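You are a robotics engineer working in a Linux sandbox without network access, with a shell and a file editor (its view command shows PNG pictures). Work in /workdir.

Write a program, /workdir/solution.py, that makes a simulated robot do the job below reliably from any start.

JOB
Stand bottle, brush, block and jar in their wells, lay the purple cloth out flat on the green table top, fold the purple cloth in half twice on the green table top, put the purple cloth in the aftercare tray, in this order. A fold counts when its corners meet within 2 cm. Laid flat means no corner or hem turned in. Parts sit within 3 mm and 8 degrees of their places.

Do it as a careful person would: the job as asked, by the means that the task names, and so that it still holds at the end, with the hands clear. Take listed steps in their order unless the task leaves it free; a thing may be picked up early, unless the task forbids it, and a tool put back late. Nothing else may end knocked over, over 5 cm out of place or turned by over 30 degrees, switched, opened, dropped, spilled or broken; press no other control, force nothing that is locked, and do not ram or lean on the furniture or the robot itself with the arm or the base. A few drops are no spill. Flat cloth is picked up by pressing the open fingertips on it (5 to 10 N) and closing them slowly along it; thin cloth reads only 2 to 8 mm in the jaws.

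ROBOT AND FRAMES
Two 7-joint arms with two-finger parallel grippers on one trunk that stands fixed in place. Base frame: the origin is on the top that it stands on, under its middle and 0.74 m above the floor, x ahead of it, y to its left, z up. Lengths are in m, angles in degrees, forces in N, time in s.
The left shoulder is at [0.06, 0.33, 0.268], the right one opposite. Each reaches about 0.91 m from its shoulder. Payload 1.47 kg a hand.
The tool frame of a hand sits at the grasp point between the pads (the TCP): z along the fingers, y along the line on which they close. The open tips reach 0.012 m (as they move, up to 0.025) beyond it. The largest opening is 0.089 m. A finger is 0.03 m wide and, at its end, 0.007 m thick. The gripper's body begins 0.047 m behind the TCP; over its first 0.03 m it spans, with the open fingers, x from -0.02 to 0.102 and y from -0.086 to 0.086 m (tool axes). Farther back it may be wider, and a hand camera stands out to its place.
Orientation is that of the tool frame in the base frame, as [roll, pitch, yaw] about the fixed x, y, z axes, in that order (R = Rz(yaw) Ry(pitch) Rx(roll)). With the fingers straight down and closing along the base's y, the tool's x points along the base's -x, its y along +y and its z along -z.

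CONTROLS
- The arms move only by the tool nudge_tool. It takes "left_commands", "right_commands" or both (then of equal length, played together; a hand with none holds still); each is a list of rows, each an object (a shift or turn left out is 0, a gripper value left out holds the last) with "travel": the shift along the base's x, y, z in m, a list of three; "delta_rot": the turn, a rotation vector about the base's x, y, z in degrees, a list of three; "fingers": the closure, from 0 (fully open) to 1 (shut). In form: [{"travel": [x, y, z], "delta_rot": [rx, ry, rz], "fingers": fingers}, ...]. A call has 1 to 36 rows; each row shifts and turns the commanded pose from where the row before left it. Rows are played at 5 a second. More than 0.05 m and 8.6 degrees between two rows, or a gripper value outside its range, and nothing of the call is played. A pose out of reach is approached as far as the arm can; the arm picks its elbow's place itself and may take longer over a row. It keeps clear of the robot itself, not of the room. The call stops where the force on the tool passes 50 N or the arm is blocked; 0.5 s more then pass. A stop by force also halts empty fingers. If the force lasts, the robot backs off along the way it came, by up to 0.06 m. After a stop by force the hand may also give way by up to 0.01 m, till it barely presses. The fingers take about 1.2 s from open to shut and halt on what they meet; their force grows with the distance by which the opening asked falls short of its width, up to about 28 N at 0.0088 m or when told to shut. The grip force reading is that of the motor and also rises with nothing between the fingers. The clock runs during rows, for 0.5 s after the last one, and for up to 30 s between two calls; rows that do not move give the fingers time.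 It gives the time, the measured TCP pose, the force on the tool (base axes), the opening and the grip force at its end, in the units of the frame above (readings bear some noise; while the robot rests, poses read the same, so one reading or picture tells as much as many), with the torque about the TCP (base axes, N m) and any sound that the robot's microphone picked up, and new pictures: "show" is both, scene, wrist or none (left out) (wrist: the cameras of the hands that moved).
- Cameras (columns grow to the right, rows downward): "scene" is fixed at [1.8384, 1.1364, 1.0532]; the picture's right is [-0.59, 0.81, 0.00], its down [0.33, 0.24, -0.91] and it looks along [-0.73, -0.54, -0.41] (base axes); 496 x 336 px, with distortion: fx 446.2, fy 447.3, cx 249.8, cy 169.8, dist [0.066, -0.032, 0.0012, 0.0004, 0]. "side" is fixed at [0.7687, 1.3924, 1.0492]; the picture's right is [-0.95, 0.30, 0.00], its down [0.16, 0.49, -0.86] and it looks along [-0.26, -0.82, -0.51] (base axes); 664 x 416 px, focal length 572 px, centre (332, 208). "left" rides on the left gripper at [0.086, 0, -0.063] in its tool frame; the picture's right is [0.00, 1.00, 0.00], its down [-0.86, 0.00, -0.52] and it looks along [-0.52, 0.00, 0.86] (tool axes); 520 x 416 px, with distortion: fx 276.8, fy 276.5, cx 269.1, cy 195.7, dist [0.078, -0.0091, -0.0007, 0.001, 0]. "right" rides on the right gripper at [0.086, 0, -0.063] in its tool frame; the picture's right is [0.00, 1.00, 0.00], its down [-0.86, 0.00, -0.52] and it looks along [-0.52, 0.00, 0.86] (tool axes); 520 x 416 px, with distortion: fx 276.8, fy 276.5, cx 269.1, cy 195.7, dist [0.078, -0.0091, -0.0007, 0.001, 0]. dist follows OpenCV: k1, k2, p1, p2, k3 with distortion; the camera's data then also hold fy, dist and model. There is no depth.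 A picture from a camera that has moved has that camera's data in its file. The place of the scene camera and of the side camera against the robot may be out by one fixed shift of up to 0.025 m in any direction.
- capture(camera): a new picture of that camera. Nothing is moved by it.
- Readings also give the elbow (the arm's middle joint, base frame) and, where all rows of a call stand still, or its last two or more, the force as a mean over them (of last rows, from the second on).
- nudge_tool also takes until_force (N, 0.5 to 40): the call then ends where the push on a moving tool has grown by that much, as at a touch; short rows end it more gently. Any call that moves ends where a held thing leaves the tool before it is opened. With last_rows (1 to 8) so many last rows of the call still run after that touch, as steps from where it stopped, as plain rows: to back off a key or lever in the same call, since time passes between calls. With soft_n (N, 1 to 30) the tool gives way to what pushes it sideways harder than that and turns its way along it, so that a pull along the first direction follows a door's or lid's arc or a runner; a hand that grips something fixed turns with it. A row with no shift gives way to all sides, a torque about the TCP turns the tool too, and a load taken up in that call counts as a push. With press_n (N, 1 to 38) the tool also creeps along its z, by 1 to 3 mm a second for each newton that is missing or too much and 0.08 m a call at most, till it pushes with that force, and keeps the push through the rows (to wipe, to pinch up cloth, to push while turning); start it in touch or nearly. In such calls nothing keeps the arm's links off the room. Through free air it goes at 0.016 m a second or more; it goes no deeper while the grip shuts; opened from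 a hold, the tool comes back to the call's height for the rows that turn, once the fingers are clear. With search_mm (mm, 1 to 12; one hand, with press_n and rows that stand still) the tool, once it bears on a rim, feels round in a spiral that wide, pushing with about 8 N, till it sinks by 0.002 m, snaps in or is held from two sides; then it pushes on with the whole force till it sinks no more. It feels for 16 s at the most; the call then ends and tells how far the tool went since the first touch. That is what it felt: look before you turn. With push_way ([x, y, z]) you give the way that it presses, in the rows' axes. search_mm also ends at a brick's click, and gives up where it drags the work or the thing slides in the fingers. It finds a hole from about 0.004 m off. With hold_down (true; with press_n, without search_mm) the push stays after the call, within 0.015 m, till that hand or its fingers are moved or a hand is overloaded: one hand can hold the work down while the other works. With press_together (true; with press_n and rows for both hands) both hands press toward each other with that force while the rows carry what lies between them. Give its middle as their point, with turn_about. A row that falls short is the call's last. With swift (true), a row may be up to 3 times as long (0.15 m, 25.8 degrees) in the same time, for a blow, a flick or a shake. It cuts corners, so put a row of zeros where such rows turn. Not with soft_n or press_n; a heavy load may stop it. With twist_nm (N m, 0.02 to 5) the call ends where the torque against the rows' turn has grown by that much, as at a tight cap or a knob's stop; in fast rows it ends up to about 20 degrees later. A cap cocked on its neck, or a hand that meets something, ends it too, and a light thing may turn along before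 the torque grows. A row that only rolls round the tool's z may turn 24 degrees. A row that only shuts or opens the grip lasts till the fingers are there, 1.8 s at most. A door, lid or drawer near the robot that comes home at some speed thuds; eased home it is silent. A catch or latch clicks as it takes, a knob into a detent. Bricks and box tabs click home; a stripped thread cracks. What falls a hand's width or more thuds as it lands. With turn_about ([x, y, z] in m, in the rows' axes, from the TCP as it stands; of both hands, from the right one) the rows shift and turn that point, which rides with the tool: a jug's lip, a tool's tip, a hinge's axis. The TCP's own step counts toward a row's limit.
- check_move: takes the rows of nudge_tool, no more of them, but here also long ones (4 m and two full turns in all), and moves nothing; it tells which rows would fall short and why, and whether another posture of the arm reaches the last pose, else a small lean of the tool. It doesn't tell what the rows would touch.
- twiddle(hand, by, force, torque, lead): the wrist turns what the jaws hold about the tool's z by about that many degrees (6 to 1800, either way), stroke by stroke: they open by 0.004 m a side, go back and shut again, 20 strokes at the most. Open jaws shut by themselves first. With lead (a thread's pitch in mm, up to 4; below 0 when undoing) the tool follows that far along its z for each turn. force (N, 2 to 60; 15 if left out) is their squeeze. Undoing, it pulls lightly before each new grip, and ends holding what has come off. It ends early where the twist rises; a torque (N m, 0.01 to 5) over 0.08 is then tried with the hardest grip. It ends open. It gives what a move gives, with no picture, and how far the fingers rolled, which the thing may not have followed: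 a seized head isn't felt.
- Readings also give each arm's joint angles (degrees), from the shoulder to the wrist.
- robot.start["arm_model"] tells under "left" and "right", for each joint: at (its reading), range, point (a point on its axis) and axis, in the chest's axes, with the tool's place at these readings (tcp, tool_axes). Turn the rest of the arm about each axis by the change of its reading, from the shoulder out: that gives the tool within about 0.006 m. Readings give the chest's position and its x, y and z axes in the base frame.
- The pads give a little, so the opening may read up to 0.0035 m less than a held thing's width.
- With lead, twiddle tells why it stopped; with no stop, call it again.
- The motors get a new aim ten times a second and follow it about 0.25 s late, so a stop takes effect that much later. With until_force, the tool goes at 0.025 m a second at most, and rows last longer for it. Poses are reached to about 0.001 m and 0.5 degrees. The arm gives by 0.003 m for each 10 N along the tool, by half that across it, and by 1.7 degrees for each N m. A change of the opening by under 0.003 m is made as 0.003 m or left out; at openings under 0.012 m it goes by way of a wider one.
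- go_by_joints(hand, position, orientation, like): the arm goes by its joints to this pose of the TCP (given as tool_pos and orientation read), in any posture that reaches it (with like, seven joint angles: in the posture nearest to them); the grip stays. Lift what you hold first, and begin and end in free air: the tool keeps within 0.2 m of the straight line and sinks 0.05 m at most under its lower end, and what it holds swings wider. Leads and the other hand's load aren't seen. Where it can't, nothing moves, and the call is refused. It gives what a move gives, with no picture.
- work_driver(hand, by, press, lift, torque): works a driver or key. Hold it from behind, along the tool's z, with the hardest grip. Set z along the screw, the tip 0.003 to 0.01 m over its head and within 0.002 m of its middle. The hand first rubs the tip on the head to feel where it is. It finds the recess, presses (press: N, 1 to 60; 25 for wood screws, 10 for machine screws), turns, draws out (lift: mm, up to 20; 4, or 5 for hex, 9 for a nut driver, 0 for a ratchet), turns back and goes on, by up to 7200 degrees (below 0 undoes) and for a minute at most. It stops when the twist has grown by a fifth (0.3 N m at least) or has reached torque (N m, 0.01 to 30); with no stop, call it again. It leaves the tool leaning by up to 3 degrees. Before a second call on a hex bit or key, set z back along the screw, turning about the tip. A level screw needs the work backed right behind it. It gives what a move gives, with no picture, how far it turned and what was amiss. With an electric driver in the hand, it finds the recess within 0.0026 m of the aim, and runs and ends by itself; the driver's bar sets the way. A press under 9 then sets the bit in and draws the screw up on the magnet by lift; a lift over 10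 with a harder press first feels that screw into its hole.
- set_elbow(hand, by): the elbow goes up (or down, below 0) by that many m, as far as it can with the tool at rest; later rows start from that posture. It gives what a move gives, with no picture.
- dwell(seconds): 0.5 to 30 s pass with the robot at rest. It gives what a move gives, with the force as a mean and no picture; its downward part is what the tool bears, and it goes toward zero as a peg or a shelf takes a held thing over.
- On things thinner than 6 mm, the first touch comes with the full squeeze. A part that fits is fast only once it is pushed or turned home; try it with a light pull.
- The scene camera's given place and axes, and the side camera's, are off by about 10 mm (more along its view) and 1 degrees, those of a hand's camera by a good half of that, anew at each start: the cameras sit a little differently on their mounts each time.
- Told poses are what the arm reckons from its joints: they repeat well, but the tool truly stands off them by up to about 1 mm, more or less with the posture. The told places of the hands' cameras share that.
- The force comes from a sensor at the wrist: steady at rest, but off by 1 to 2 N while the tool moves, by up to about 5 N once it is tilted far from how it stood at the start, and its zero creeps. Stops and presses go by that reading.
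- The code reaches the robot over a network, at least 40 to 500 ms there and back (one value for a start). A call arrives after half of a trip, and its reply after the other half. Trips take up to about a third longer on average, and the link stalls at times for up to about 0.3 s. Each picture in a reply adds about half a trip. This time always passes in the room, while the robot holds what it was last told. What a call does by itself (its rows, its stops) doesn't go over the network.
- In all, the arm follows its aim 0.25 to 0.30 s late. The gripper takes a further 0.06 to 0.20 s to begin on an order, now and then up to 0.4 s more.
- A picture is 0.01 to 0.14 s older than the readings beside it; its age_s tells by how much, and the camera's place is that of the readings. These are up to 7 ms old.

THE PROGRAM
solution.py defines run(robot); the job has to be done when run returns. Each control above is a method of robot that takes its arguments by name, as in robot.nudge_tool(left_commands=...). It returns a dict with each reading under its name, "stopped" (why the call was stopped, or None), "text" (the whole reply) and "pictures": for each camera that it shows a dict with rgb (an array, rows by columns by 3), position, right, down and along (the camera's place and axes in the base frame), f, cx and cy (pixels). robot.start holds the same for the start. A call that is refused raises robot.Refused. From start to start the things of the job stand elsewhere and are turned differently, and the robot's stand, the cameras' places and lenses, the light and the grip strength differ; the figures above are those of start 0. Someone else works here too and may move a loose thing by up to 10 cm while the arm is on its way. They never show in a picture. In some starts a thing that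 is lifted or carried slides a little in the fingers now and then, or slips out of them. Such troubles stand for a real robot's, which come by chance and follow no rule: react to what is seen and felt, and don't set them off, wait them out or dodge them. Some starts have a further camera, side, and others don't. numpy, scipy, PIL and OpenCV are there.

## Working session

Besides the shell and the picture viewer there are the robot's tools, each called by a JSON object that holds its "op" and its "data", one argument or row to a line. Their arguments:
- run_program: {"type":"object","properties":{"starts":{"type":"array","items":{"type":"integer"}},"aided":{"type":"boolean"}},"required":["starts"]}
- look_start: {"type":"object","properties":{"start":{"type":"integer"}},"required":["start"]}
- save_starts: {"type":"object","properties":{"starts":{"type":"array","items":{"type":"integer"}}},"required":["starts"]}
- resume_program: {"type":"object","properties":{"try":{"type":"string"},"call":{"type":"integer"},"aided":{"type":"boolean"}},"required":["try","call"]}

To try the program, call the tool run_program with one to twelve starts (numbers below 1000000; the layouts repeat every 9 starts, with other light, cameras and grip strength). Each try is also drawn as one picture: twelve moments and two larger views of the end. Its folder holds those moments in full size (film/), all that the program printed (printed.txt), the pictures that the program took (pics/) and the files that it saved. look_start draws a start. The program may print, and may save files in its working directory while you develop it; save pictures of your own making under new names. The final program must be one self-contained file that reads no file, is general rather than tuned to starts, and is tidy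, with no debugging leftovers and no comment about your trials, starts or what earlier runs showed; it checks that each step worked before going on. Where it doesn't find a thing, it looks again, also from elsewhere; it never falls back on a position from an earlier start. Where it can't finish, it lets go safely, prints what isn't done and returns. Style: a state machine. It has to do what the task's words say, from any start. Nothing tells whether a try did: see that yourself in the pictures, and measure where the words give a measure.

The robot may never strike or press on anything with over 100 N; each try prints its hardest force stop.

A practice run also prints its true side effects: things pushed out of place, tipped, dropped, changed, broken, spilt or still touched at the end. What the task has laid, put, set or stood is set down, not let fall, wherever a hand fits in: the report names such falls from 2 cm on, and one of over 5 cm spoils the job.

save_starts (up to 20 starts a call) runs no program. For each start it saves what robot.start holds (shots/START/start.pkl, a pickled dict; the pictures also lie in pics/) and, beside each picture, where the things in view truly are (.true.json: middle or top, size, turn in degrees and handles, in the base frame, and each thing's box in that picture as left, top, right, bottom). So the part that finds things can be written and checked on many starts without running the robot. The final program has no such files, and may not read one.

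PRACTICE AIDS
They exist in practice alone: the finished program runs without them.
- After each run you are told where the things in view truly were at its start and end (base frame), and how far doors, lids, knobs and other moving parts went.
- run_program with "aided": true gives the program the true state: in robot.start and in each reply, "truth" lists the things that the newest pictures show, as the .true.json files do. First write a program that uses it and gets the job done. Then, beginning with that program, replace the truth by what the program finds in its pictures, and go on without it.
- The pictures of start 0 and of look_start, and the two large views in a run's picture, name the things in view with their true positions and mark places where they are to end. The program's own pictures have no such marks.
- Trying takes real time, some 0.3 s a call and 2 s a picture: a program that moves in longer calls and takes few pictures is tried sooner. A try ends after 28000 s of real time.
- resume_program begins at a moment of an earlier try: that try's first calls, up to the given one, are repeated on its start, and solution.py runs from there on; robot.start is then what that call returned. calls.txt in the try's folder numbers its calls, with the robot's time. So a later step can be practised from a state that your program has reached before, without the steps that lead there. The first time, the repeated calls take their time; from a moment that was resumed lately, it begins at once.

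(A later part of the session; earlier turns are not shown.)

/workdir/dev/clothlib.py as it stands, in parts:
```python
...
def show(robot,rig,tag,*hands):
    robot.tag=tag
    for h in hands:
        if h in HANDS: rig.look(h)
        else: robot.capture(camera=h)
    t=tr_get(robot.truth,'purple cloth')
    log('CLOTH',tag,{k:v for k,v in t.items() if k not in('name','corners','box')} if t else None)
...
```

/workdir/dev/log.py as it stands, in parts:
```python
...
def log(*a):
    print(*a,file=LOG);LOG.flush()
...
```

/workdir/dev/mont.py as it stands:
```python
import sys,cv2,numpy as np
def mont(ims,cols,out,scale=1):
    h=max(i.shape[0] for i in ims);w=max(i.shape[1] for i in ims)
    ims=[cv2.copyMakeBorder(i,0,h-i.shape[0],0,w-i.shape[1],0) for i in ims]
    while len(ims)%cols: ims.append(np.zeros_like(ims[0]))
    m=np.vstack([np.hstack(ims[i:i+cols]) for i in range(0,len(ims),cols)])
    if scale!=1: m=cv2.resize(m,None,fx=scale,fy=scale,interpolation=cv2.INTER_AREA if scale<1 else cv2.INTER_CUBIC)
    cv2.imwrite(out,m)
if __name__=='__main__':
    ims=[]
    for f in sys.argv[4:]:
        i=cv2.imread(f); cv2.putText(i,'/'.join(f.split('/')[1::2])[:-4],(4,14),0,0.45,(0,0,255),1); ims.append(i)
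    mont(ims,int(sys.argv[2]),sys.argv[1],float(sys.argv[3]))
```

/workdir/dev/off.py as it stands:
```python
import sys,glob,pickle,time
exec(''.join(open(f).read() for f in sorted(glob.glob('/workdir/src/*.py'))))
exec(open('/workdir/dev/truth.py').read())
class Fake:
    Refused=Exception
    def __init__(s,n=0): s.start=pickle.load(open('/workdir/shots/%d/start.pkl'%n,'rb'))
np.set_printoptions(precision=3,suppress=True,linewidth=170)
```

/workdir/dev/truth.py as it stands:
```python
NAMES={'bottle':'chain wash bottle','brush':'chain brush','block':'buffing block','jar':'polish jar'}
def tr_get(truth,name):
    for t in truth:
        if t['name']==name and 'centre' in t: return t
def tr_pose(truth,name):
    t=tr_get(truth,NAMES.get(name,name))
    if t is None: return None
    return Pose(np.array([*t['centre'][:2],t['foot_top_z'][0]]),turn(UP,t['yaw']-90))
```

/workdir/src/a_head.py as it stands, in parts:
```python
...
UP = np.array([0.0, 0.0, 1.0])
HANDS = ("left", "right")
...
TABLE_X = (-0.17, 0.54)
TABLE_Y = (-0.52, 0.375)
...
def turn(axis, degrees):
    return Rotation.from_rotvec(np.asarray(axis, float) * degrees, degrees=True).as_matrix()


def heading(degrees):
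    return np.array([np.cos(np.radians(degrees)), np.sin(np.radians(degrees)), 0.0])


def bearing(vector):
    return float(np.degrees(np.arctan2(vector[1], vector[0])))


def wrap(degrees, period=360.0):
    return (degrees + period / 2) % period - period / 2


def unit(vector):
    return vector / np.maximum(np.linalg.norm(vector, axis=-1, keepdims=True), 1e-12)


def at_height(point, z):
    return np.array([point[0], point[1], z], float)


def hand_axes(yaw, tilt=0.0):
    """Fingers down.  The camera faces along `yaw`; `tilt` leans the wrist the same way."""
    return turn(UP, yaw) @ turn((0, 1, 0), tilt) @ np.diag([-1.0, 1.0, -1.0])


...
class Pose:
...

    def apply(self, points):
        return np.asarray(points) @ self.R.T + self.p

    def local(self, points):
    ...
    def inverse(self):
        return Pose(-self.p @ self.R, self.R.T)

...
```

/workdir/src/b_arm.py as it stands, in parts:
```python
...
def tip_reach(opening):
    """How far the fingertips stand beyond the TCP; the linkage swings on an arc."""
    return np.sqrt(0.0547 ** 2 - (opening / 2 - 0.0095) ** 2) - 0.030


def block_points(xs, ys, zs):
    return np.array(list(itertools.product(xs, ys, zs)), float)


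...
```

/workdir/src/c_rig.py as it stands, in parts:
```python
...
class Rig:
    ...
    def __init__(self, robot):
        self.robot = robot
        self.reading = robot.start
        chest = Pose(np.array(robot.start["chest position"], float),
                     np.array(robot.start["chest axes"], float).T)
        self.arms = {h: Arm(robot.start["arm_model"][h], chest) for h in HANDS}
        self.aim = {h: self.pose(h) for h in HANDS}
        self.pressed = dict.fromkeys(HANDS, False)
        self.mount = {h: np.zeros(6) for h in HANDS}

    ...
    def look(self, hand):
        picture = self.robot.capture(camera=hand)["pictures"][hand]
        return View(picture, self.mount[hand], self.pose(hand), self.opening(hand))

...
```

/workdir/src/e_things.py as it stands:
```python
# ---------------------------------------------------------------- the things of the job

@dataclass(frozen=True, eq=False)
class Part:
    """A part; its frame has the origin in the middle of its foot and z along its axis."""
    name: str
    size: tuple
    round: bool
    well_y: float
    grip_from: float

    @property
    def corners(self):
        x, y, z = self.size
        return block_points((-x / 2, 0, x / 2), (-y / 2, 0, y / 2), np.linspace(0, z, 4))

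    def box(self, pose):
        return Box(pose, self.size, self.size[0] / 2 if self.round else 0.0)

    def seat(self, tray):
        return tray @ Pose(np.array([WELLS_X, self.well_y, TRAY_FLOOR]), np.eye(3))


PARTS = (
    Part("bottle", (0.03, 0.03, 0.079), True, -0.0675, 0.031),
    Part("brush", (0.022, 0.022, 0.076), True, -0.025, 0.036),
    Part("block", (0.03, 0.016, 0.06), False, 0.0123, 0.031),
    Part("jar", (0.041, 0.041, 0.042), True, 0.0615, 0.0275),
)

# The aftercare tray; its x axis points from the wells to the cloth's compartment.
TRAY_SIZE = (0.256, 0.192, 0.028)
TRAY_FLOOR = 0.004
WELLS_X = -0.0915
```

View /workdir/tmp/b.png

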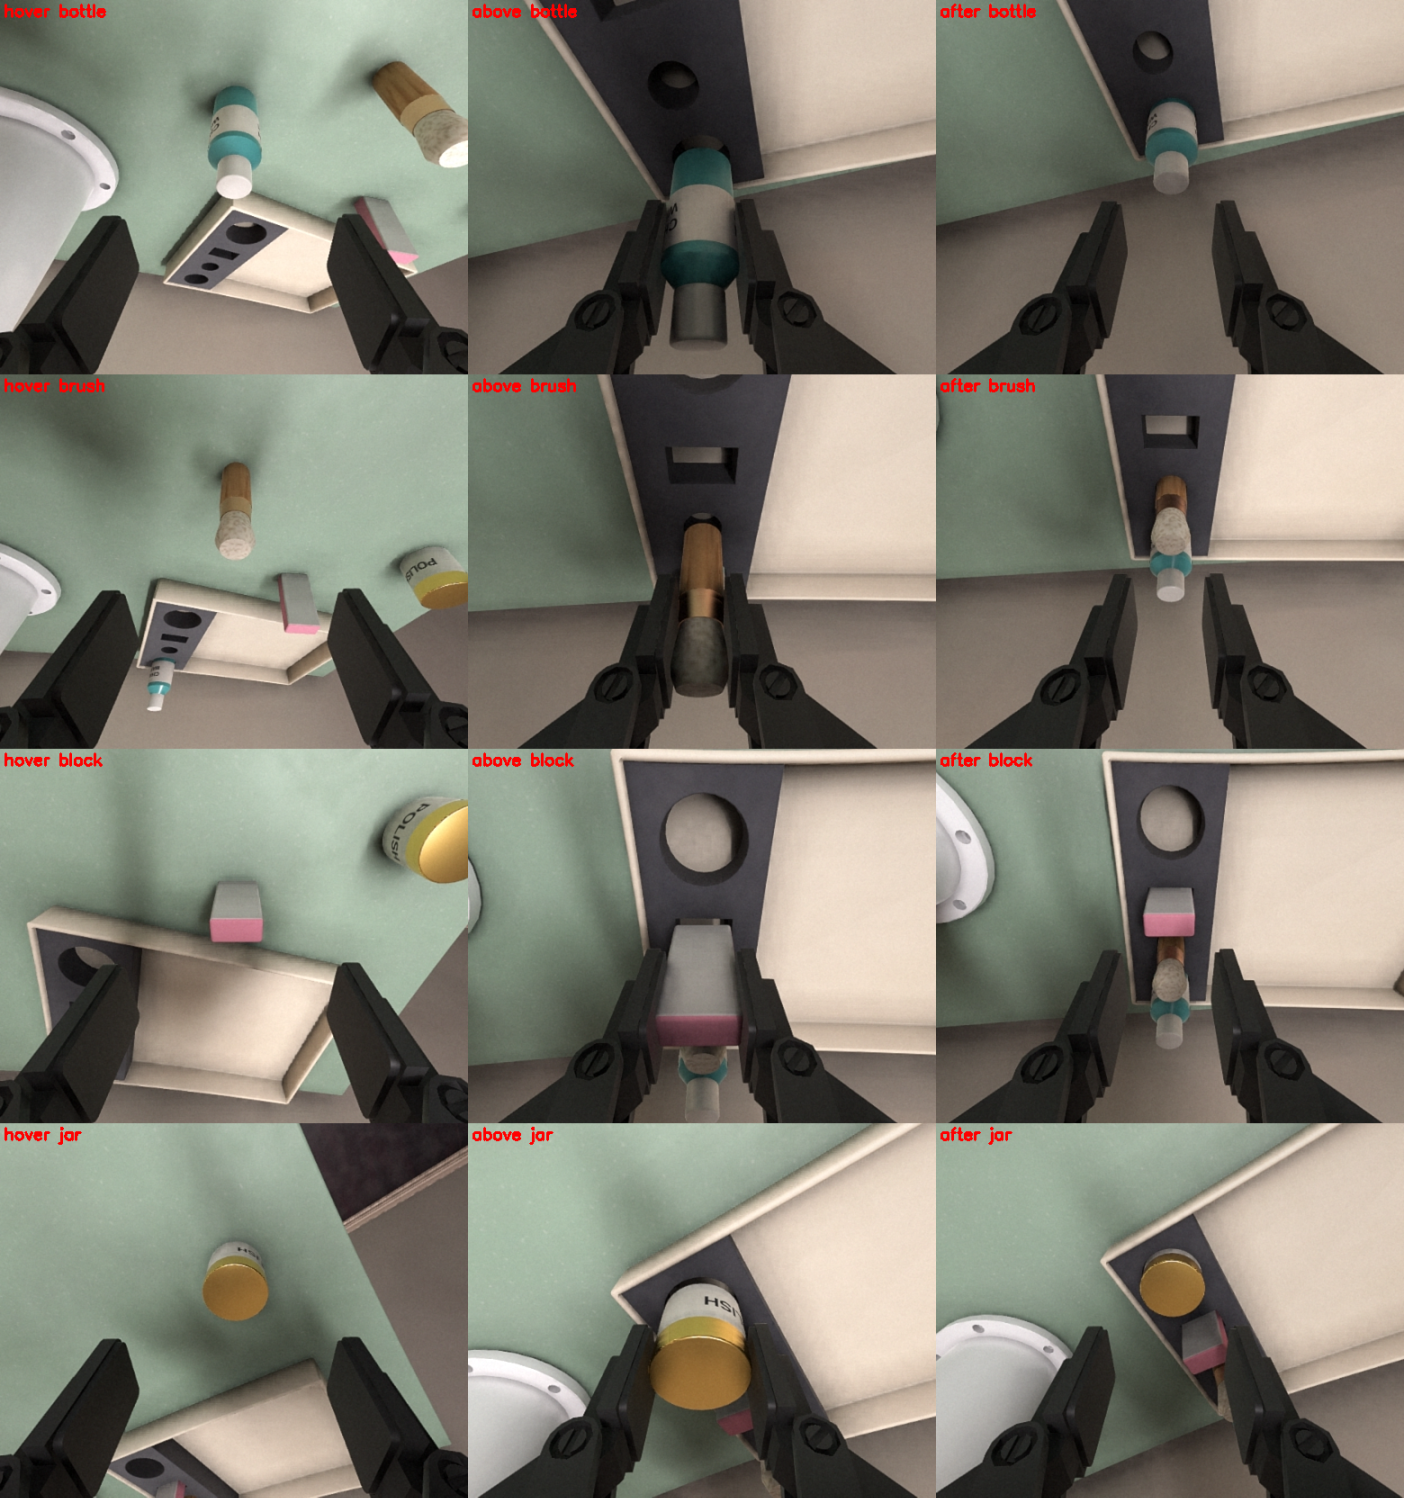

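```bash
cd /workdir && cat > src/d_view.py <<'P'
# ---------------------------------------------------------------- pictures

# Colours, as bits so that they can be joined, and their log(R/G), log(B/G) against the table's.
TABLE, PALE, DARK, PURPLE, PINK, WOOD, GOLD, TEAL, BLUE, HIDDEN = (1 << k for k in range(10))
GREY = PALE | DARK
TINTS = ((TABLE, (0.0, 0.0)), (TABLE, (-0.1, -0.04)), (PALE, (0.15, 0.04)), (PALE, (0.13, 0.16)),
         (PURPLE, (0.38, 0.47)), (PINK, (0.54, 0.2)), (WOOD, (0.39, -0.27)), (WOOD, (0.6, -0.55)),
         (GOLD, (0.2, -0.4)), (GOLD, (0.35, -0.9)), (TEAL, (-0.45, 0.15)), (BLUE, (0.0, 0.27)))


@dataclass
class Camera:
    """What has been learnt about a hand's camera: its seat on the mount and the table's tint."""
    mount: np.ndarray = field(default_factory=lambda: np.zeros(6))
    tint: np.ndarray = None


class View:
    """A hand camera's picture, with a colour label for each pixel."""

    def __init__(self, picture, camera, tool, opening):
        self.rgb = np.asarray(picture["rgb"])
        axes = np.array([picture["right"], picture["down"], picture["along"]], float).T
        self.told = Pose(np.array(picture["position"], float), Rotation.from_matrix(axes).as_matrix())
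        self.camera, self.tool, self.opening = camera, tool, opening
        self.focal = np.array([picture["f"], picture.get("fy", picture["f"])], float)
        self.centre = np.array([picture["cx"], picture["cy"]], float)
        self.lens = np.array(picture.get("dist", [0.0] * 5), float)
        self.smooth = cv2.GaussianBlur(self.rgb.astype(np.float32), (0, 0), 0.8)
        self.tint, self.labels = self.colours()

    @property
    def pose(self):
        return self.told.nudged(self.camera.mount)

    def project(self, points):
        local = self.pose.local(points)
        depth = np.maximum(local[..., 2], 1e-3)
        x, y = np.clip(local[..., 0] / depth, -9, 9), np.clip(local[..., 1] / depth, -9, 9)
        k1, k2, p1, p2, k3 = self.lens
        r2 = x * x + y * y
        near = np.minimum(r2, 2.0)
        gain = 1 + near * (k1 + near * (k2 + near * k3))
        bent = np.stack([x * gain + 2 * p1 * x * y + p2 * (r2 + 2 * x * x),
                         y * gain + p1 * (r2 + 2 * y * y) + 2 * p2 * x * y], -1)
        return bent * self.focal + self.centre

    def on_plane(self, pixels, z):
        """Where the rays through these pixels meet the level plane at height z."""
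        matrix = np.array([[self.focal[0], 0, self.centre[0]], [0, self.focal[1], self.centre[1]], UP])
        flat = cv2.undistortPoints(np.asarray(pixels, float).reshape(-1, 1, 2), matrix, self.lens)[:, 0]
        rays = np.c_[flat, np.ones(len(flat))] @ self.pose.R.T
        return self.pose.p + rays * ((z - self.pose.p[2]) / np.minimum(rays[:, 2], -1e-3))[:, None]

    def label_at(self, pixels):
        column, row = np.round(pixels[..., 0]).astype(int), np.round(pixels[..., 1]).astype(int)
        height, width = self.labels.shape
        inside = (column >= 0) & (column < width) & (row >= 0) & (row < height)
        return np.where(inside, self.labels[row.clip(0, height - 1), column.clip(0, width - 1)], HIDDEN)

    def colours(self):
        logs = np.log(self.smooth + 6)
        tint, light = logs[..., (0, 2)] - logs[..., 1:2], logs[..., 1]
        if self.camera.tint is None:
            self.camera.tint = self.table_tint(tint, light)
        tint = tint - self.camera.tint
        nearest = np.argmin([((tint - typical) ** 2).sum(-1) for _, typical in TINTS], 0)
        labels = np.array([label for label, _ in TINTS])[nearest]
        lit = (labels == TABLE) & (light > np.median(light) - 0.6)
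        usual = np.median(light[lit]) if lit.mean() > 0.02 else np.median(light)
        labels[(light < usual - 0.7) & (np.linalg.norm(tint - (0.13, 0.15), axis=-1) < 0.22)] = DARK
        labels[self.fingers(light < usual - 1.0)] = HIDDEN
        return tint, labels

    def table_tint(self, tint, light):
        """The commonest tint of the bright pixels that show the table's plane."""
        grid = block_points(np.linspace(*TABLE_X, 70), np.linspace(*TABLE_Y, 90), (0,))
        column, row = np.round(self.project(grid)).astype(int).T
        seen = (column >= 0) & (column < light.shape[1]) & (row >= 0) & (row < light.shape[0])
        samples = tint[row[seen], column[seen]][light[row[seen], column[seen]] > np.median(light) - 0.3]
        usual = np.array([-0.1, -0.14])
        for reach in (0.14, 0.1, 0.07):
            usual = np.median(samples[np.linalg.norm(samples - usual, axis=1) < reach], 0)
        return usual

    def fingers(self, black):
        """The pixels that the hand's own fingers hide."""
        half, tip = self.opening / 2, tip_reach(self.opening)
        zone = np.zeros(black.shape, np.uint8)
        for side in (-1, 1):
            pad = block_points((-0.016, 0.016), (half, half + 0.009), (tip,))
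            root = block_points((-0.016, 0.016), (half, half + 0.035), (tip - 0.04, tip - 0.07))
            corners = self.project(self.tool.apply(np.vstack([pad, root]) * (1, side, 1)))
            cv2.fillConvexPoly(zone, cv2.convexHull(corners.astype(np.int32)), 1)
        core = cv2.erode(zone, np.ones((25, 25))) > 0
        rim = (cv2.dilate(zone, np.ones((31, 31))) > 0) & black
        return cv2.dilate((core | rim).astype(np.uint8), np.ones((7, 7))) > 0


def camera_over(point, height, yaw, tilt=31.0):
    """The hand pose that puts the camera `height` above the table, looking at the point."""
    R = hand_axes(yaw, tilt)
    along = R @ unit(np.array([-0.52, 0, 0.86]))
    return Pose(at_height(point, 0) + along * height / along[2] - R @ (0.086, 0, -0.063), R)


P
python3 - <<'P'
import re
p='/workdir/src/a_head.py';s=open(p).read()
s=s.replace('''    def apply(self, points):
        return np.asarray(points) @ self.R.T + self.p
''','''    def nudged(self, by):
        """Shifted by by[:3] and turned by by[3:], both in its own axes."""
        return self @ Pose(by[:3], turn(by[3:], 1))

    def apply(self, points):
        return np.asarray(points) @ self.R.T + self.p
''')
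open(p,'w').write(s)
p='/workdir/src/c_rig.py';s=open(p).read()
s=s.replace("self.mount = {h: np.zeros(6) for h in HANDS}","self.cameras = {h: Camera() for h in HANDS}").replace("self.mount[hand]","self.cameras[hand]")
open(p,'w').write(s)
P
cat > dev/data.py <<'P'
exec(open('/workdir/dev/off.py').read())
sys.path.insert(0,'/workdir/dev')
from mont import mont
def load(f,cams):
    v=pickle.load(open(f,'rb'));h=v['cam'];r=v['last']
    tool=Pose(np.array(r[h+'_tool_pos'],float),Rotation.from_euler('xyz',r[h+'_orientation'],degrees=True).as_matrix())
    w=View(v['pic'],cams[h],tool,r[h+'_grip_width']);w.truth=v['truth'];w.hand=h;w.tag=v['tag'];w.n=v['n'];w.file=f
    return w
def views_of(run,cams=None,skip=0,only=None):
    cams=cams or {h:Camera() for h in HANDS}
    F=[f for f in sorted(glob.glob('/workdir/runs/%s/v*.pkl'%run)) if f.endswith(('left.pkl','right.pkl'))][skip:]
    return [load(f,cams) for f in F if only is None or int(f.split('/v')[-1].split('_')[0]) in only]
def labim(v):
    C={TABLE:(0,110,0),PALE:(230,230,230),DARK:(70,70,70),PURPLE:(200,0,160),PINK:(180,130,255),WOOD:(30,100,170),GOLD:(0,230,255),TEAL:(200,200,0),BLUE:(255,80,0),HIDDEN:(0,0,0)}
    im=np.zeros(v.rgb.shape,np.uint8)
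    for k,c in C.items(): im[v.labels==k]=c
    return im
def bgr(v): return np.ascontiguousarray(v.rgb[...,::-1])
P
python3 - <<'P'
exec(open('/workdir/dev/data.py').read())
ims=[]
for s,k in ((1,(0,3,6)),(2,(1,4,6)),(5,(2,3,4)),(7,(0,4,5))):
    V=views_of('049_start%d'%s,skip=2);ims+=[labim(V[i]) for i in k];print(V[0].camera.tint,V[3].camera.tint)
V=views_of('005_start0');ims+=[labim(v) for v in V if v.tag in('hover bottle','above bottle','hover block','above brush','above block','after jar','above jar','end')]
mont(ims,4,'tmp/a.png',0.75)
P
```

```text
[-0.083 -0.132] [-0.094 -0.115]
[-0.123 -0.142] [-0.097 -0.186]
[-0.179 -0.076] [-0.146 -0.099]
[-0.102 -0.127] [-0.111 -0.091]
```

View /workdir/tmp/a.png

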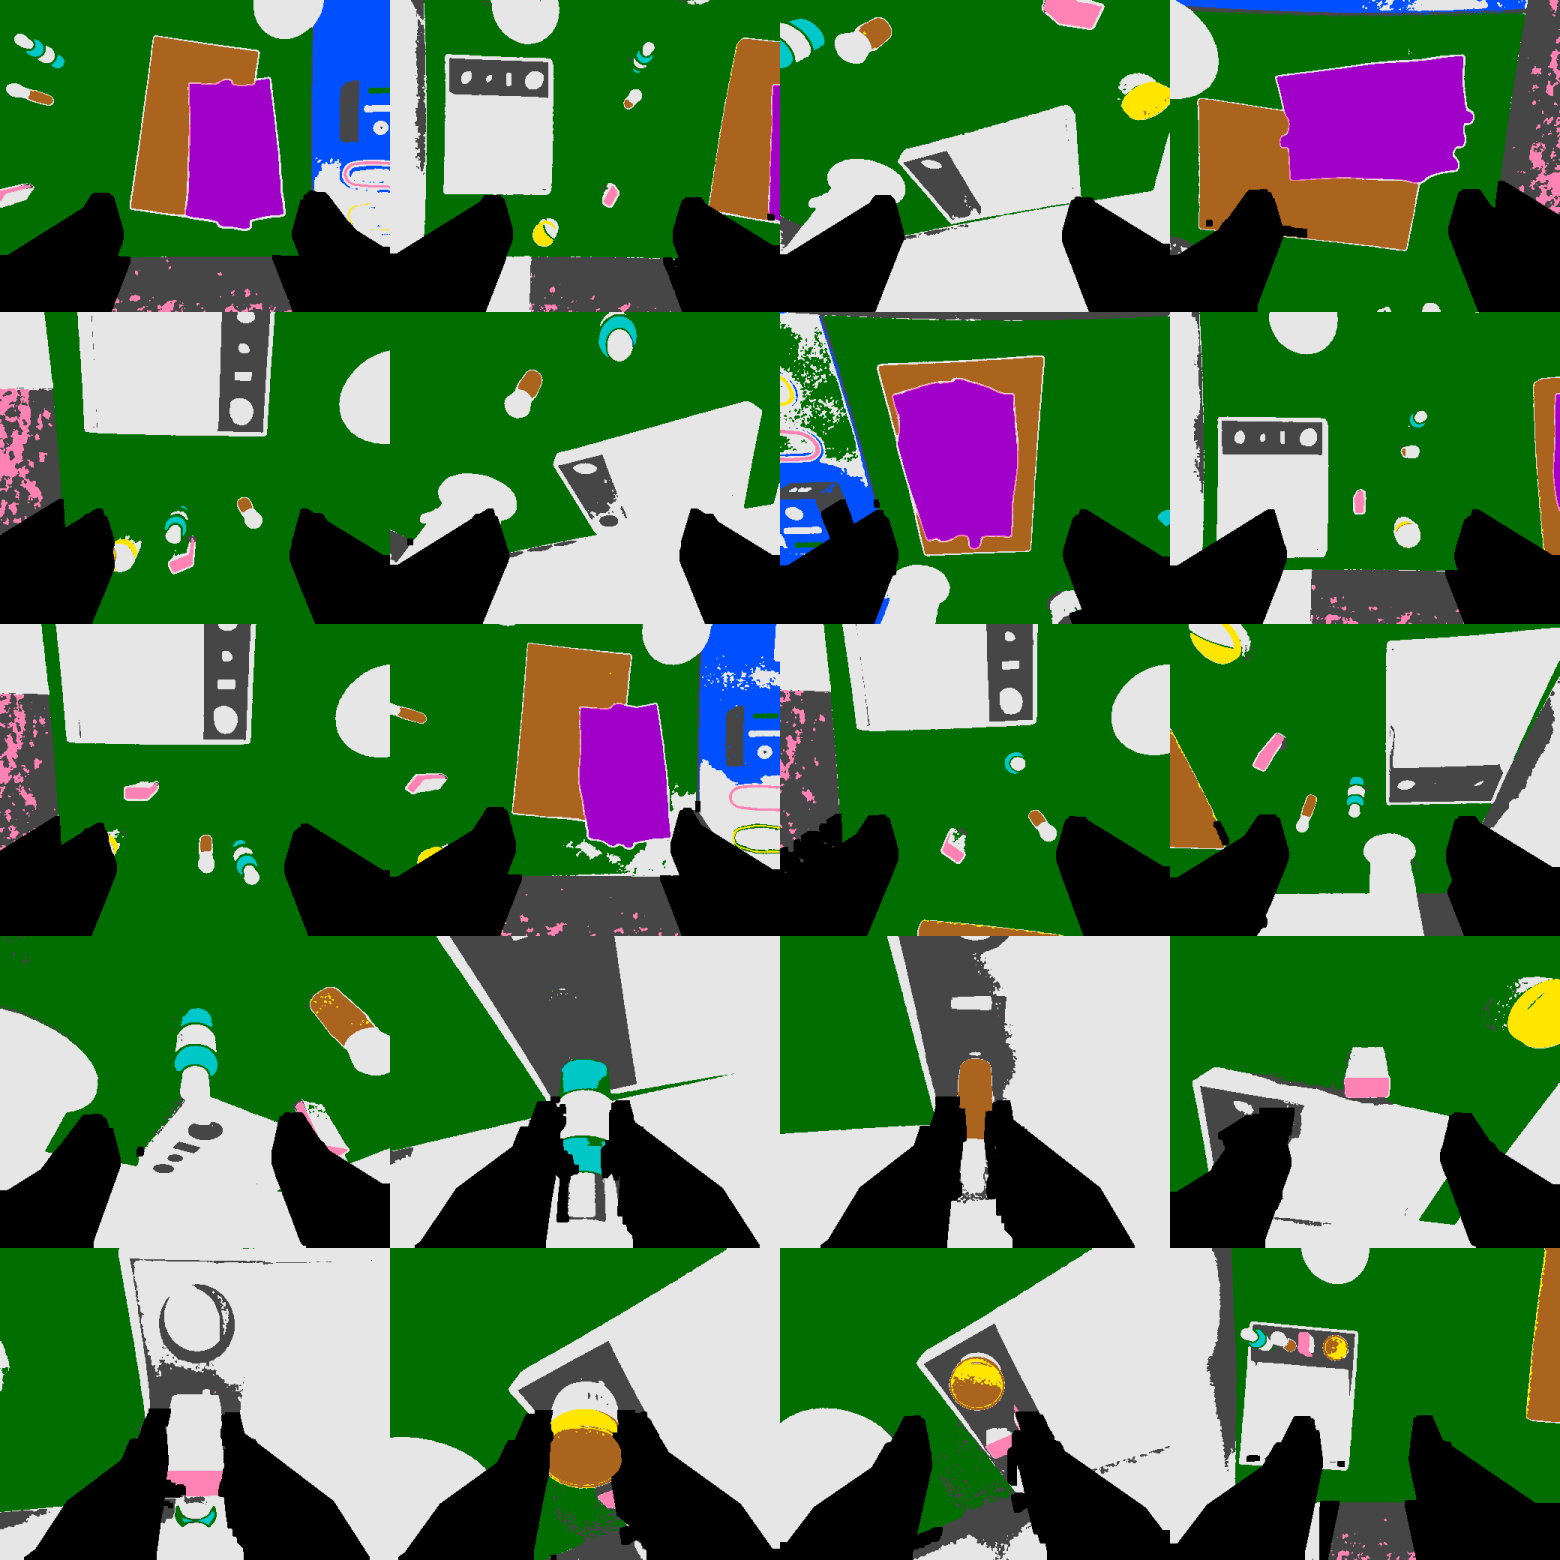

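```bash
cd /workdir && python3 - <<'P'
p='/workdir/src/d_view.py';s=open(p).read()
s=s.replace('''        labels[(light < usual - 0.7) & (np.linalg.norm(tint - (0.13, 0.15), axis=-1) < 0.22)] = DARK
''','''        slate = np.linalg.norm(tint - (0.13, 0.16), axis=-1) < 0.07
        labels[(labels == PALE) & (light < usual - np.where(slate, 0.35, 0.7))] = DARK
        labels[(labels & (PINK | PURPLE) > 0) & (light < usual - 0.9) & (tint.sum(-1) < 0.65)] = DARK
''')
open(p,'w').write(s)
P
cat > src/e_shapes.py <<'P'
# ---------------------------------------------------------------- finding a known shape

@dataclass(frozen=True, eq=False)
class Skin:
    """Points on a thing's surface, their normals, and the colours that each may show."""
    points: np.ndarray
    normals: np.ndarray
    colours: np.ndarray

    @staticmethod
    def of(*patches):
        return Skin(np.vstack([points for points, _, _ in patches]),
                    np.vstack([np.broadcast_to(normal, points.shape) for points, normal, _ in patches]),
                    np.concatenate([np.full(len(points), colours) for points, _, colours in patches]))

    def match(self, views, p, R, covers=0):
        """For each pose, from 0 to 1, how well the views show these colours.

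        Pixels of the colours in `covers` may lie over the thing and say nothing about it.
        """
        points = self.points @ R.transpose(0, 2, 1) + p[:, None]
        normals = self.normals @ R.transpose(0, 2, 1)
        seen = hits = 0.0
        for view in views:
            labels = view.label_at(view.project(points))
            facing = np.sum(normals * unit(view.pose.p - points), -1)
            weight = np.clip(facing - 0.15, 0, 1) * (labels & (HIDDEN | covers) == 0)
            seen, hits = seen + weight, hits + weight * (labels & self.colours > 0)
        groups = self.colours[:, None] == np.unique(self.colours)
        shares = (hits @ groups + 0.1) / (seen @ groups + 0.5)
        return np.exp(np.log(shares).mean(1))

    def search(self, views, p, R, reach, covers=0):
        """The best pose on the table near the given ones, and its match."""
        rng = np.random.default_rng(0)
        for keep, scale in ((60, 1.0), (30, 0.5), (15, 0.25), (8, 0.12), (8, 0.06)):
            best = np.argsort(-self.match(views, p, R, covers))[:keep].repeat(12)
            spread = scale * rng.normal(size=(len(best), 3)) * (np.arange(len(best)) % 12 > 0)[:, None]
            p = p[best] + reach * spread * (1, 1, 0)
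            R = Rotation.from_rotvec(0.2 * spread * UP).as_matrix() @ R[best]
        matches = self.match(views, p, R, covers)
        return Pose(p[matches.argmax()], R[matches.argmax()]), float(matches.max())


def blobs(views, colours, z, count=4):
    """Where the largest patches of these colours lie over the table, were they at height z."""
    spots = []
    for view in views:
        mask = cv2.morphologyEx((view.labels & colours > 0).astype(np.uint8), cv2.MORPH_OPEN, np.ones((3, 3)))
        _, _, stats, centres = cv2.connectedComponentsWithStats(mask)
        if len(centres) > 1:
            points = view.on_plane(centres[1:][np.argsort(-stats[1:, cv2.CC_STAT_AREA])], z)
            spots += list(points[over_table(points)][:count])
    return np.reshape(spots, (-1, 3))


def over_table(points):
    x, y = points[..., 0], points[..., 1]
    return (TABLE_X[0] < x) & (x < TABLE_X[1] + 0.01) & (TABLE_Y[0] < y) & (y < TABLE_Y[1])


def poses_around(spots, anchor, rest, step):
    """Poses, turned in steps from the axes `rest`, that put the thing's `anchor` on each spot."""
    R = np.array([turn(UP, yaw) @ rest for yaw in range(0, 360, step)])
    return (spots[:, None] - R @ anchor).reshape(-1, 3), np.tile(R, (len(spots), 1, 1))


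def rim_of(view, pose, vertices):
    """The vertices of a convex body that make its outline in the view, in order."""
    if view.pose.local(pose.apply(vertices))[:, 2].min() < 0.01:
        return vertices[:0]
    pixels = view.project(pose.apply(vertices)).astype(np.float32)
    return vertices[cv2.convexHull(pixels, returnPoints=False)[:, 0]]


def loop_samples(view, pose, loop):
    """Points a few pixels apart on a closed loop, with their pixels and the outward normals."""
    ring = np.vstack([loop, loop[:1]])
    drawn = view.project(pose.apply(ring))
    lengths = np.r_[0, np.cumsum(np.linalg.norm(np.diff(drawn, axis=0), axis=1))]
    along = np.linspace(0, lengths[-1], int(np.clip(lengths[-1] / 3, 12, 200)), endpoint=False) + 1
    points, ahead = (np.stack([np.interp(at, lengths, axis) for axis in ring.T], 1)
                     for at in (along, along + 0.2))
    pixels = view.project(pose.apply(points))
    tangents = unit(view.project(pose.apply(ahead)) - pixels)
    winding = np.sign(cv2.contourArea(drawn.astype(np.float32), oriented=True))
    return points, pixels, winding * tangents[:, ::-1] * (1, -1)


def find_edges(view, pixels, normals, reach, contrast):
    """The offset of the clearest edge along each normal, and its strength.

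    `contrast` is the change of log colour from outside to inside; None takes any change.
    """
    steps = np.arange(-reach - 1, reach + 1.1, 0.5)
    lines = (pixels[:, None] + steps[:, None] * normals[:, None]).astype(np.float32)
    profile = cv2.remap(view.smooth, lines[..., 0], lines[..., 1], cv2.INTER_LINEAR,
                        borderMode=cv2.BORDER_REPLICATE)
    change = (profile[:, :-2] - profile[:, 2:]) / (profile.mean((1, 2), keepdims=True) + 15)
    slope = np.linalg.norm(change, axis=-1) if contrast is None else change @ unit(np.array(contrast))
    peak = (slope[:, 1:-1] >= slope[:, :-2]) & (slope[:, 1:-1] > slope[:, 2:])
    best = (slope[:, 1:-1] * peak * np.exp(-0.5 * (steps[2:-2] / reach) ** 2)).argmax(1)
    row = np.arange(len(best))
    before, top, after = (slope[row, best + k] for k in range(3))
    offsets = steps[2:-2][best] + 0.25 * (before - after) / np.minimum(before - 2 * top + after, -1e-9)
    return offsets, top * peak[row, best]


@dataclass(frozen=True, eq=False)
class Fit:
    """A fitted pose, the share of its outline that the pictures bear out, and the points seen."""
    pose: Pose
    support: float
    count: int


ON_TABLE = (0.01, 0.01, 0.0, 0.0, 0.0, 8.0)
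MOUNT_PLAY = np.array([0.004, 0.004, 0.004, 0.5, 0.5, 0.5])


def fit_outline(views, thing, pose, play=ON_TABLE, reaches=(5, 3, 2), axes=np.eye(3), calibrate=False):
    """Move the thing till its outline lies on the pictures' edges.

    `play` is how far it may shift and turn in `axes`.  With `calibrate`, the camera's seat
    on its mount is found too, which takes views from several sides.
    """
    play, camera = np.array(play), views[0].camera
    frame = Pose(pose.p, axes)
    inner = frame.inverse() @ pose

    def placed(x):
        if calibrate:
            camera.mount = x[6:] * MOUNT_PLAY
        return frame.nudged(x[:6] * play) @ inner

    def misses(x):
        now = placed(x)
        gaps = [np.sum((view.project(now.apply(points)) - edge) * normals, 1) * weight
                for view, points, edge, normals, weight in pairs]
        return np.concatenate(gaps)

    def residuals(x):
        gaps = misses(x) / (0.3 * reach)
        return np.r_[np.sign(gaps) * np.sqrt(np.log1p(gaps ** 2)), 0.7 * x]

    x = np.r_[np.zeros(6), camera.mount / MOUNT_PLAY] if calibrate else np.zeros(6)
    for reach in reaches:
        pairs = []
        for view in views:
            for points, pixels, normals, contrast in thing.outline(view, placed(x)):
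                offsets, strength = find_edges(view, pixels, normals, reach, contrast)
                pairs.append((view, points, pixels + offsets[:, None] * normals, normals,
                              np.clip(strength / 0.04, 0, 1)))
        if sum(len(pair[1]) for pair in pairs) < 10:
            return Fit(pose, 0.0, 0)
        x = optimize.least_squares(residuals, x, diff_step=None, max_nfev=15, xtol=1e-3, ftol=1e-4).x
    borne = (np.abs(misses(x)) < 1.2) & (np.concatenate([pair[4] for pair in pairs]) > 0.6)
    return Fit(placed(x), float(borne.mean()), len(borne))


def visible_samples(view, pose, loop, contrast, covers=0, behind=()):
    """The loop's samples, less those under the fingers, the colours `covers` or the loops `behind`."""
    if len(loop) < 3:
        return []
    points, pixels, normals = loop_samples(view, pose, loop)
    keep = np.ones(len(points), bool)
    for offset in (-3, 0, 3):
        keep &= view.label_at(pixels + offset * normals) & (HIDDEN | covers) == 0
    for other in behind:
        if len(other) > 2:
            drawn = view.project(pose.apply(other)).astype(np.float32)
            keep &= np.array([cv2.pointPolygonTest(drawn, tuple(p), True) < -0.3 for p in pixels])
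    return [(points[keep], pixels[keep], normals[keep], contrast)] if keep.any() else []


P
rm src/e_things.py; mv src/f_plan.py src/g_plan.py
cat > src/f_things.py <<'P'
# ---------------------------------------------------------------- the things of the job

def box_corners(size, z=None):
    x, y, top = size
    return block_points((-x / 2, x / 2), (-y / 2, y / 2), (0, top) if z is None else (z,))


def frame_points(half_x, half_y, z):
    """Points along the sides of a level rectangle."""
    xs, ys = np.linspace(-half_x, half_x, 7), np.linspace(-half_y, half_y, 5)
    return np.vstack([block_points(xs, (-half_y, half_y), (z,)), block_points((-half_x, half_x), ys, (z,))])


def circle(radius, z, count):
    return np.array([radius * heading(angle) + z * UP for angle in np.arange(count) * 360 / count])


class WoodenTray:
    size = (0.33, 0.2, 0.018)
    skin = Skin.of((frame_points(0.155, 0.09, 0.012), UP, WOOD), (frame_points(0.08, 0.04, 0.006), UP, WOOD),
                   (frame_points(0.178, 0.113, 0.006), UP, TABLE))

    @classmethod
    def outline(cls, view, pose):
        rim = rim_of(view, pose, box_corners(cls.size))
        return visible_samples(view, pose, rim, (0.7, 0.0, -0.7), PURPLE)

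    @classmethod
    def search(cls, views):
        spots = blobs(views, WOOD, 0.006, 1)
        if not len(spots):
            return None, 0.0
        spots = (spots[:, None] + block_points((-0.04, 0, 0.04), (-0.04, 0, 0.04), (0,))).reshape(-1, 3)
        return cls.skin.search(views, *poses_around(spots, 0.006 * UP, np.eye(3), 15), 0.02, PURPLE)


class Tray:
    """The aftercare tray; its x axis points from the wells to the cloth's compartment."""
    size = (0.256, 0.192, 0.028)
    floor, wall = 0.004, 0.005
    insert_end, insert_top = -0.059, 0.026
    wells_x, compartment_x = -0.0915, 0.032
    skin = Skin.of((block_points((-0.118, -0.064), np.linspace(-0.085, 0.085, 9), (0.026,)), UP, DARK),
                   (frame_points(0.075, 0.08, 0.016) + (0.04, 0, 0), UP, PALE),
                   (frame_points(0.14, 0.108, 0.014), UP, TABLE))

    @classmethod
    def outline(cls, view, pose):
        eye = pose.local(view.pose.p)
        x, y, rim = np.array(cls.size) / (2, 2, 1) - (cls.wall, cls.wall, 0)
        front = cls.floor if eye[0] > cls.insert_end else cls.insert_top
        heights = [rim if outside else cls.insert_top for outside in (eye[1] < -y, eye[0] < -x, eye[1] > y)]
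        corners = [(cls.insert_end, -y), (-x, -y), (-x, y), (cls.insert_end, y), (cls.insert_end, -y)]
        insert = np.array([(*corners[k + end], z) for k, z in enumerate(heights + [front]) for end in (0, 1)])
        covers = PURPLE | PINK | TEAL | GOLD | WOOD
        samples = visible_samples(view, pose, rim_of(view, pose, box_corners(cls.size)), (0.8, -0.6, 0.0), covers)
        if len(rim_of(view, pose, insert)):
            samples += visible_samples(view, pose, insert, (-1.0, -1.0, -1.0), covers)
        return samples

    @classmethod
    def search(cls, views):
        spots = blobs(views, DARK, cls.insert_top, 2)
        if not len(spots):
            return None, 0.0
        anchor = np.array([cls.wells_x, 0, cls.insert_top])
        return cls.skin.search(views, *poses_around(spots, anchor, np.eye(3), 10), 0.015, PURPLE)
P
cat >> dev/data.py <<'P'
def draw(v,thing,pose,im=None,col=(0,0,255),S=1):
    if im is None: im=cv2.resize(bgr(v),None,fx=S,fy=S,interpolation=cv2.INTER_CUBIC)
    for pts,px,n,c in thing.outline(v,pose):
        for p in px: cv2.circle(im,tuple(((p+0.5)*S-0.5).round().astype(int)),0 if S<3 else 1,col,-1)
    return im
def perr(pose,truth,per=360): return np.r_[(pose.p-truth.p)[:2]*1000,wrap(bearing(pose.R[:,0])-bearing(truth.R[:,0]),per)].round(1)
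P
python3 - <<'P'
exec(open('/workdir/dev/data.py').read())
np.set_printoptions(precision=2)
for s in range(1,10):
    V=views_of('049_start%d'%s,skip=2)
    for h,thing,name in (('right',Tray,'aftercare tray'),('left',WoodenTray,'wooden tray')):
        W=[v for v in V if v.hand==h];t0=time.time()
        pose,m=thing.search(W);T=tr_pose(W[0].truth,name);t1=time.time()
        f=fit_outline(W,thing,pose,reaches=(12,8,5,3,2),calibrate=True)
        print(s,h,len(W),'%.2f'%m,perr(pose,T,180),'->',perr(f.pose,T,180),'%.2f'%f.support,f.count,W[0].camera.mount*(1000,1000,1000,1,1,1),'%.1f %.1f'%(t1-t0,time.time()-t1))
P
```

```text
1 right 4 0.97 [-1.9  1.6 -0.4] -> [-1.7  0.4  0.6] 0.82 1136 [-0.97 -4.33 -5.18 -0.24  0.07 -0.68] 0.0 0.2
1 left 3 0.96 [-5.2 -4.7  1.5] -> [-1.1 -0.2  1. ] 1.00 364 [-3.27  1.46  2.7   0.04  0.28 -0.08] 0.0 0.1
2 right 4 0.88 [-3.6 -0.5  0.6] -> [-0.   0.8  0.5] 0.85 1134 [ 0.8  -2.63  4.04  0.65 -0.69 -0.24] 0.0 0.2
2 left 3 0.90 [-10.   -4.9   0. ] -> [-0.9 -1.4  0.6] 1.00 380 [ 1.18  0.85  1.89 -0.56  0.89 -1.05] 0.0 0.1
3 right 1 0.97 [ -6.1 -11.5  -2. ] -> [ -1.8 -13.7  -0.4] 0.93 294 [ 0.33 -0.69  4.68 -0.48 -0.69  0.04] 0.0 0.0
3 left 3 0.96 [-3.5  0.2 -0.3] -> [-1.4 -1.5  1.3] 1.00 491 [-0.29  3.77 -0.82  0.13  0.5  -0.77] 0.0 0.1
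4 right 4 0.92 [ 2.  -8.7 -0.5] -> [ 1.  -0.5  0.4] 0.84 1114 [-3.5  -8.11 10.12 -1.2   0.48  0.04] 0.0 0.2
4 left 3 0.96 [ 2.3 -0.4 -0.7] -> [0.4 0.5 0.7] 0.99 354 [ -4.01  -2.08 -12.01   0.74   0.47  -0.94] 0.0 0.1
5 right 4 0.97 [ 1.1 -5.7 -0.5] -> [ 0.3 -0.5 -0. ] 0.89 1158 [ 0.86 -4.01  2.42  0.03  0.06 -0.23] 0.0 0.2
5 left 3 0.97 [ 0.6 -1.3  0.3] -> [ 0.9 -0.4  0.9] 1.00 532 [-0.84 -3.12 -0.08  0.12  0.54 -0.6 ] 0.0 0.1
6 right 4 0.77 [ 0.1  8.5 -1.4] -> [-0.1 -2.2 -0.9] 0.84 1103 [ -5.42  -3.54 -14.31  -0.57  -0.84  -0.15] 0.0 0.2
6 left 3 0.99 [-2.4  2.8 -1.8] -> [-1.6  3.3 -2.3] 1.00 399 [ 1.97 -3.94 -3.9  -0.46 -0.13  2.17] 0.0 0.1
7 right 4 0.92 [-0.8  3.2 -0.1] -> [-0.1  0.3 -0.2] 0.83 1112 [ 2.99 -3.5  -4.32 -0.67  0.14 -0.61] 0.0 0.2
7 left 3 0.99 [-1.9  0.9  0.2] -> [0.5 0.3 1.3] 1.00 377 [-1.81  2.28 -7.34 -0.16  0.17 -1.01] 0.0 0.1
8 right 4 0.92 [ 5.1 -2.9 -0.4] -> [-0.8 -2.3  0.4] 0.80 1072 [  5.41  -5.71 -12.71  -0.29  -1.01  -0.09] 0.0 0.2
8 left 3 0.98 [-4.4 -3.9  2.3] -> [ 2.8 -2.8  1.7] 0.99 347 [-5.72 -1.17 -3.02 -0.11  0.54 -1.97] 0.0 0.1
9 right 4 0.91 [ 1.  -0.3  0.8] -> [-1.2  0.2 -0.3] 0.79 1099 [ 0.52 -3.98  9.4  -0.69  0.5   0.41] 0.0 0.2
9 left 3 0.98 [-7.2 -2.3  1.8] -> [ 0.1 -2.8  1.3] 0.99 360 [-1.72  1.61  4.45 -0.15  0.24 -1.56] 0.0 0.1
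```

```bash
cd /workdir && python3 - <<'P'
exec(open('/workdir/dev/data.py').read())
V=views_of('049_start6',skip=2);ims=[]
for h,thing in (('right',Tray),('left',WoodenTray)):
    W=[v for v in V if v.hand==h]
    pose,m=thing.search(W);f=fit_outline(W,thing,pose,reaches=(12,8,5,3,2),calibrate=True)
    for v in W[:4 if h=='right' else 2]:
        im=draw(v,thing,f.pose,S=3);c=np.clip((v.project(f.pose.p)*3).astype(int),(380,330),(1560-380,1248-330));ims.append(im[c[1]-330:c[1]+330,c[0]-380:c[0]+380])
mont(ims,2,'tmp/a.png',0.9)
P
```

```text
(no output)
```

View /workdir/tmp/a.png

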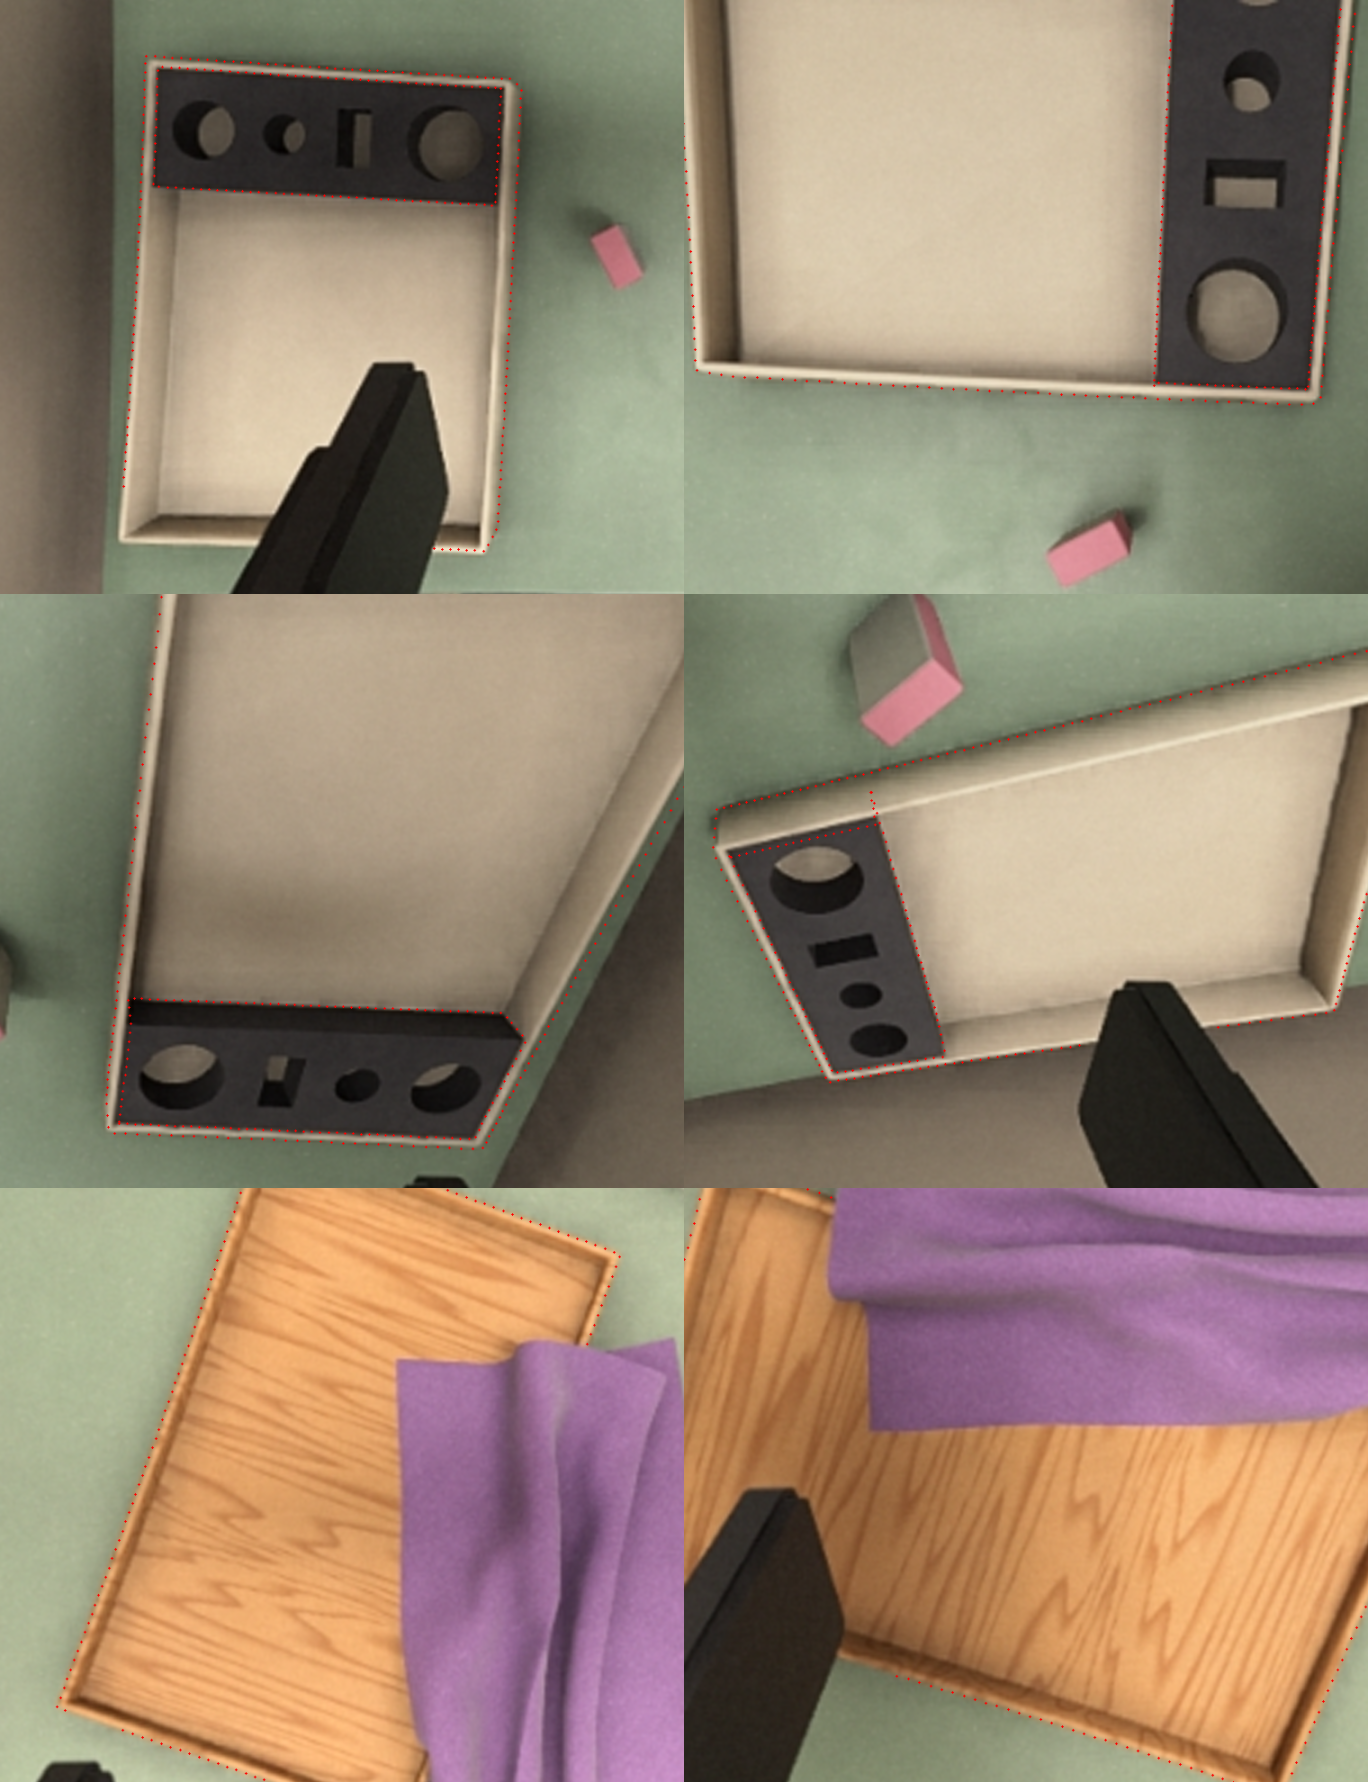

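```bash
cd /workdir && python3 - <<'P'
exec(open('/workdir/dev/data.py').read())
V=views_of('049_start5',skip=2);ims=[]
W=[v for v in V if v.hand=='right']
pose,m=Tray.search(W);f=fit_outline(W,Tray,pose,reaches=(12,8,5,3,2),calibrate=True)
v=W[1];S=4;im=cv2.resize((255*(bgr(v)/255.)**0.6).astype(np.uint8),None,fx=S,fy=S,interpolation=cv2.INTER_CUBIC)
h,t=v.opening/2,tip_reach(v.opening);print(h,t)
for s in (-1,1):
  for P in block_points((-.015,.015),(h,h+.007),(t,t-0.02,t-0.04)):
    p=v.project(v.tool.apply(P*(1,s,1)));cv2.circle(im,tuple(((p+.5)*S).astype(int)),3,(0,0,255),-1)
cv2.imwrite('tmp/a.png',np.hstack([im[240*S:,20*S:190*S],im[240*S:,350*S:520*S]]))
P
```

```text
0.0444 0.012119829059482182
```

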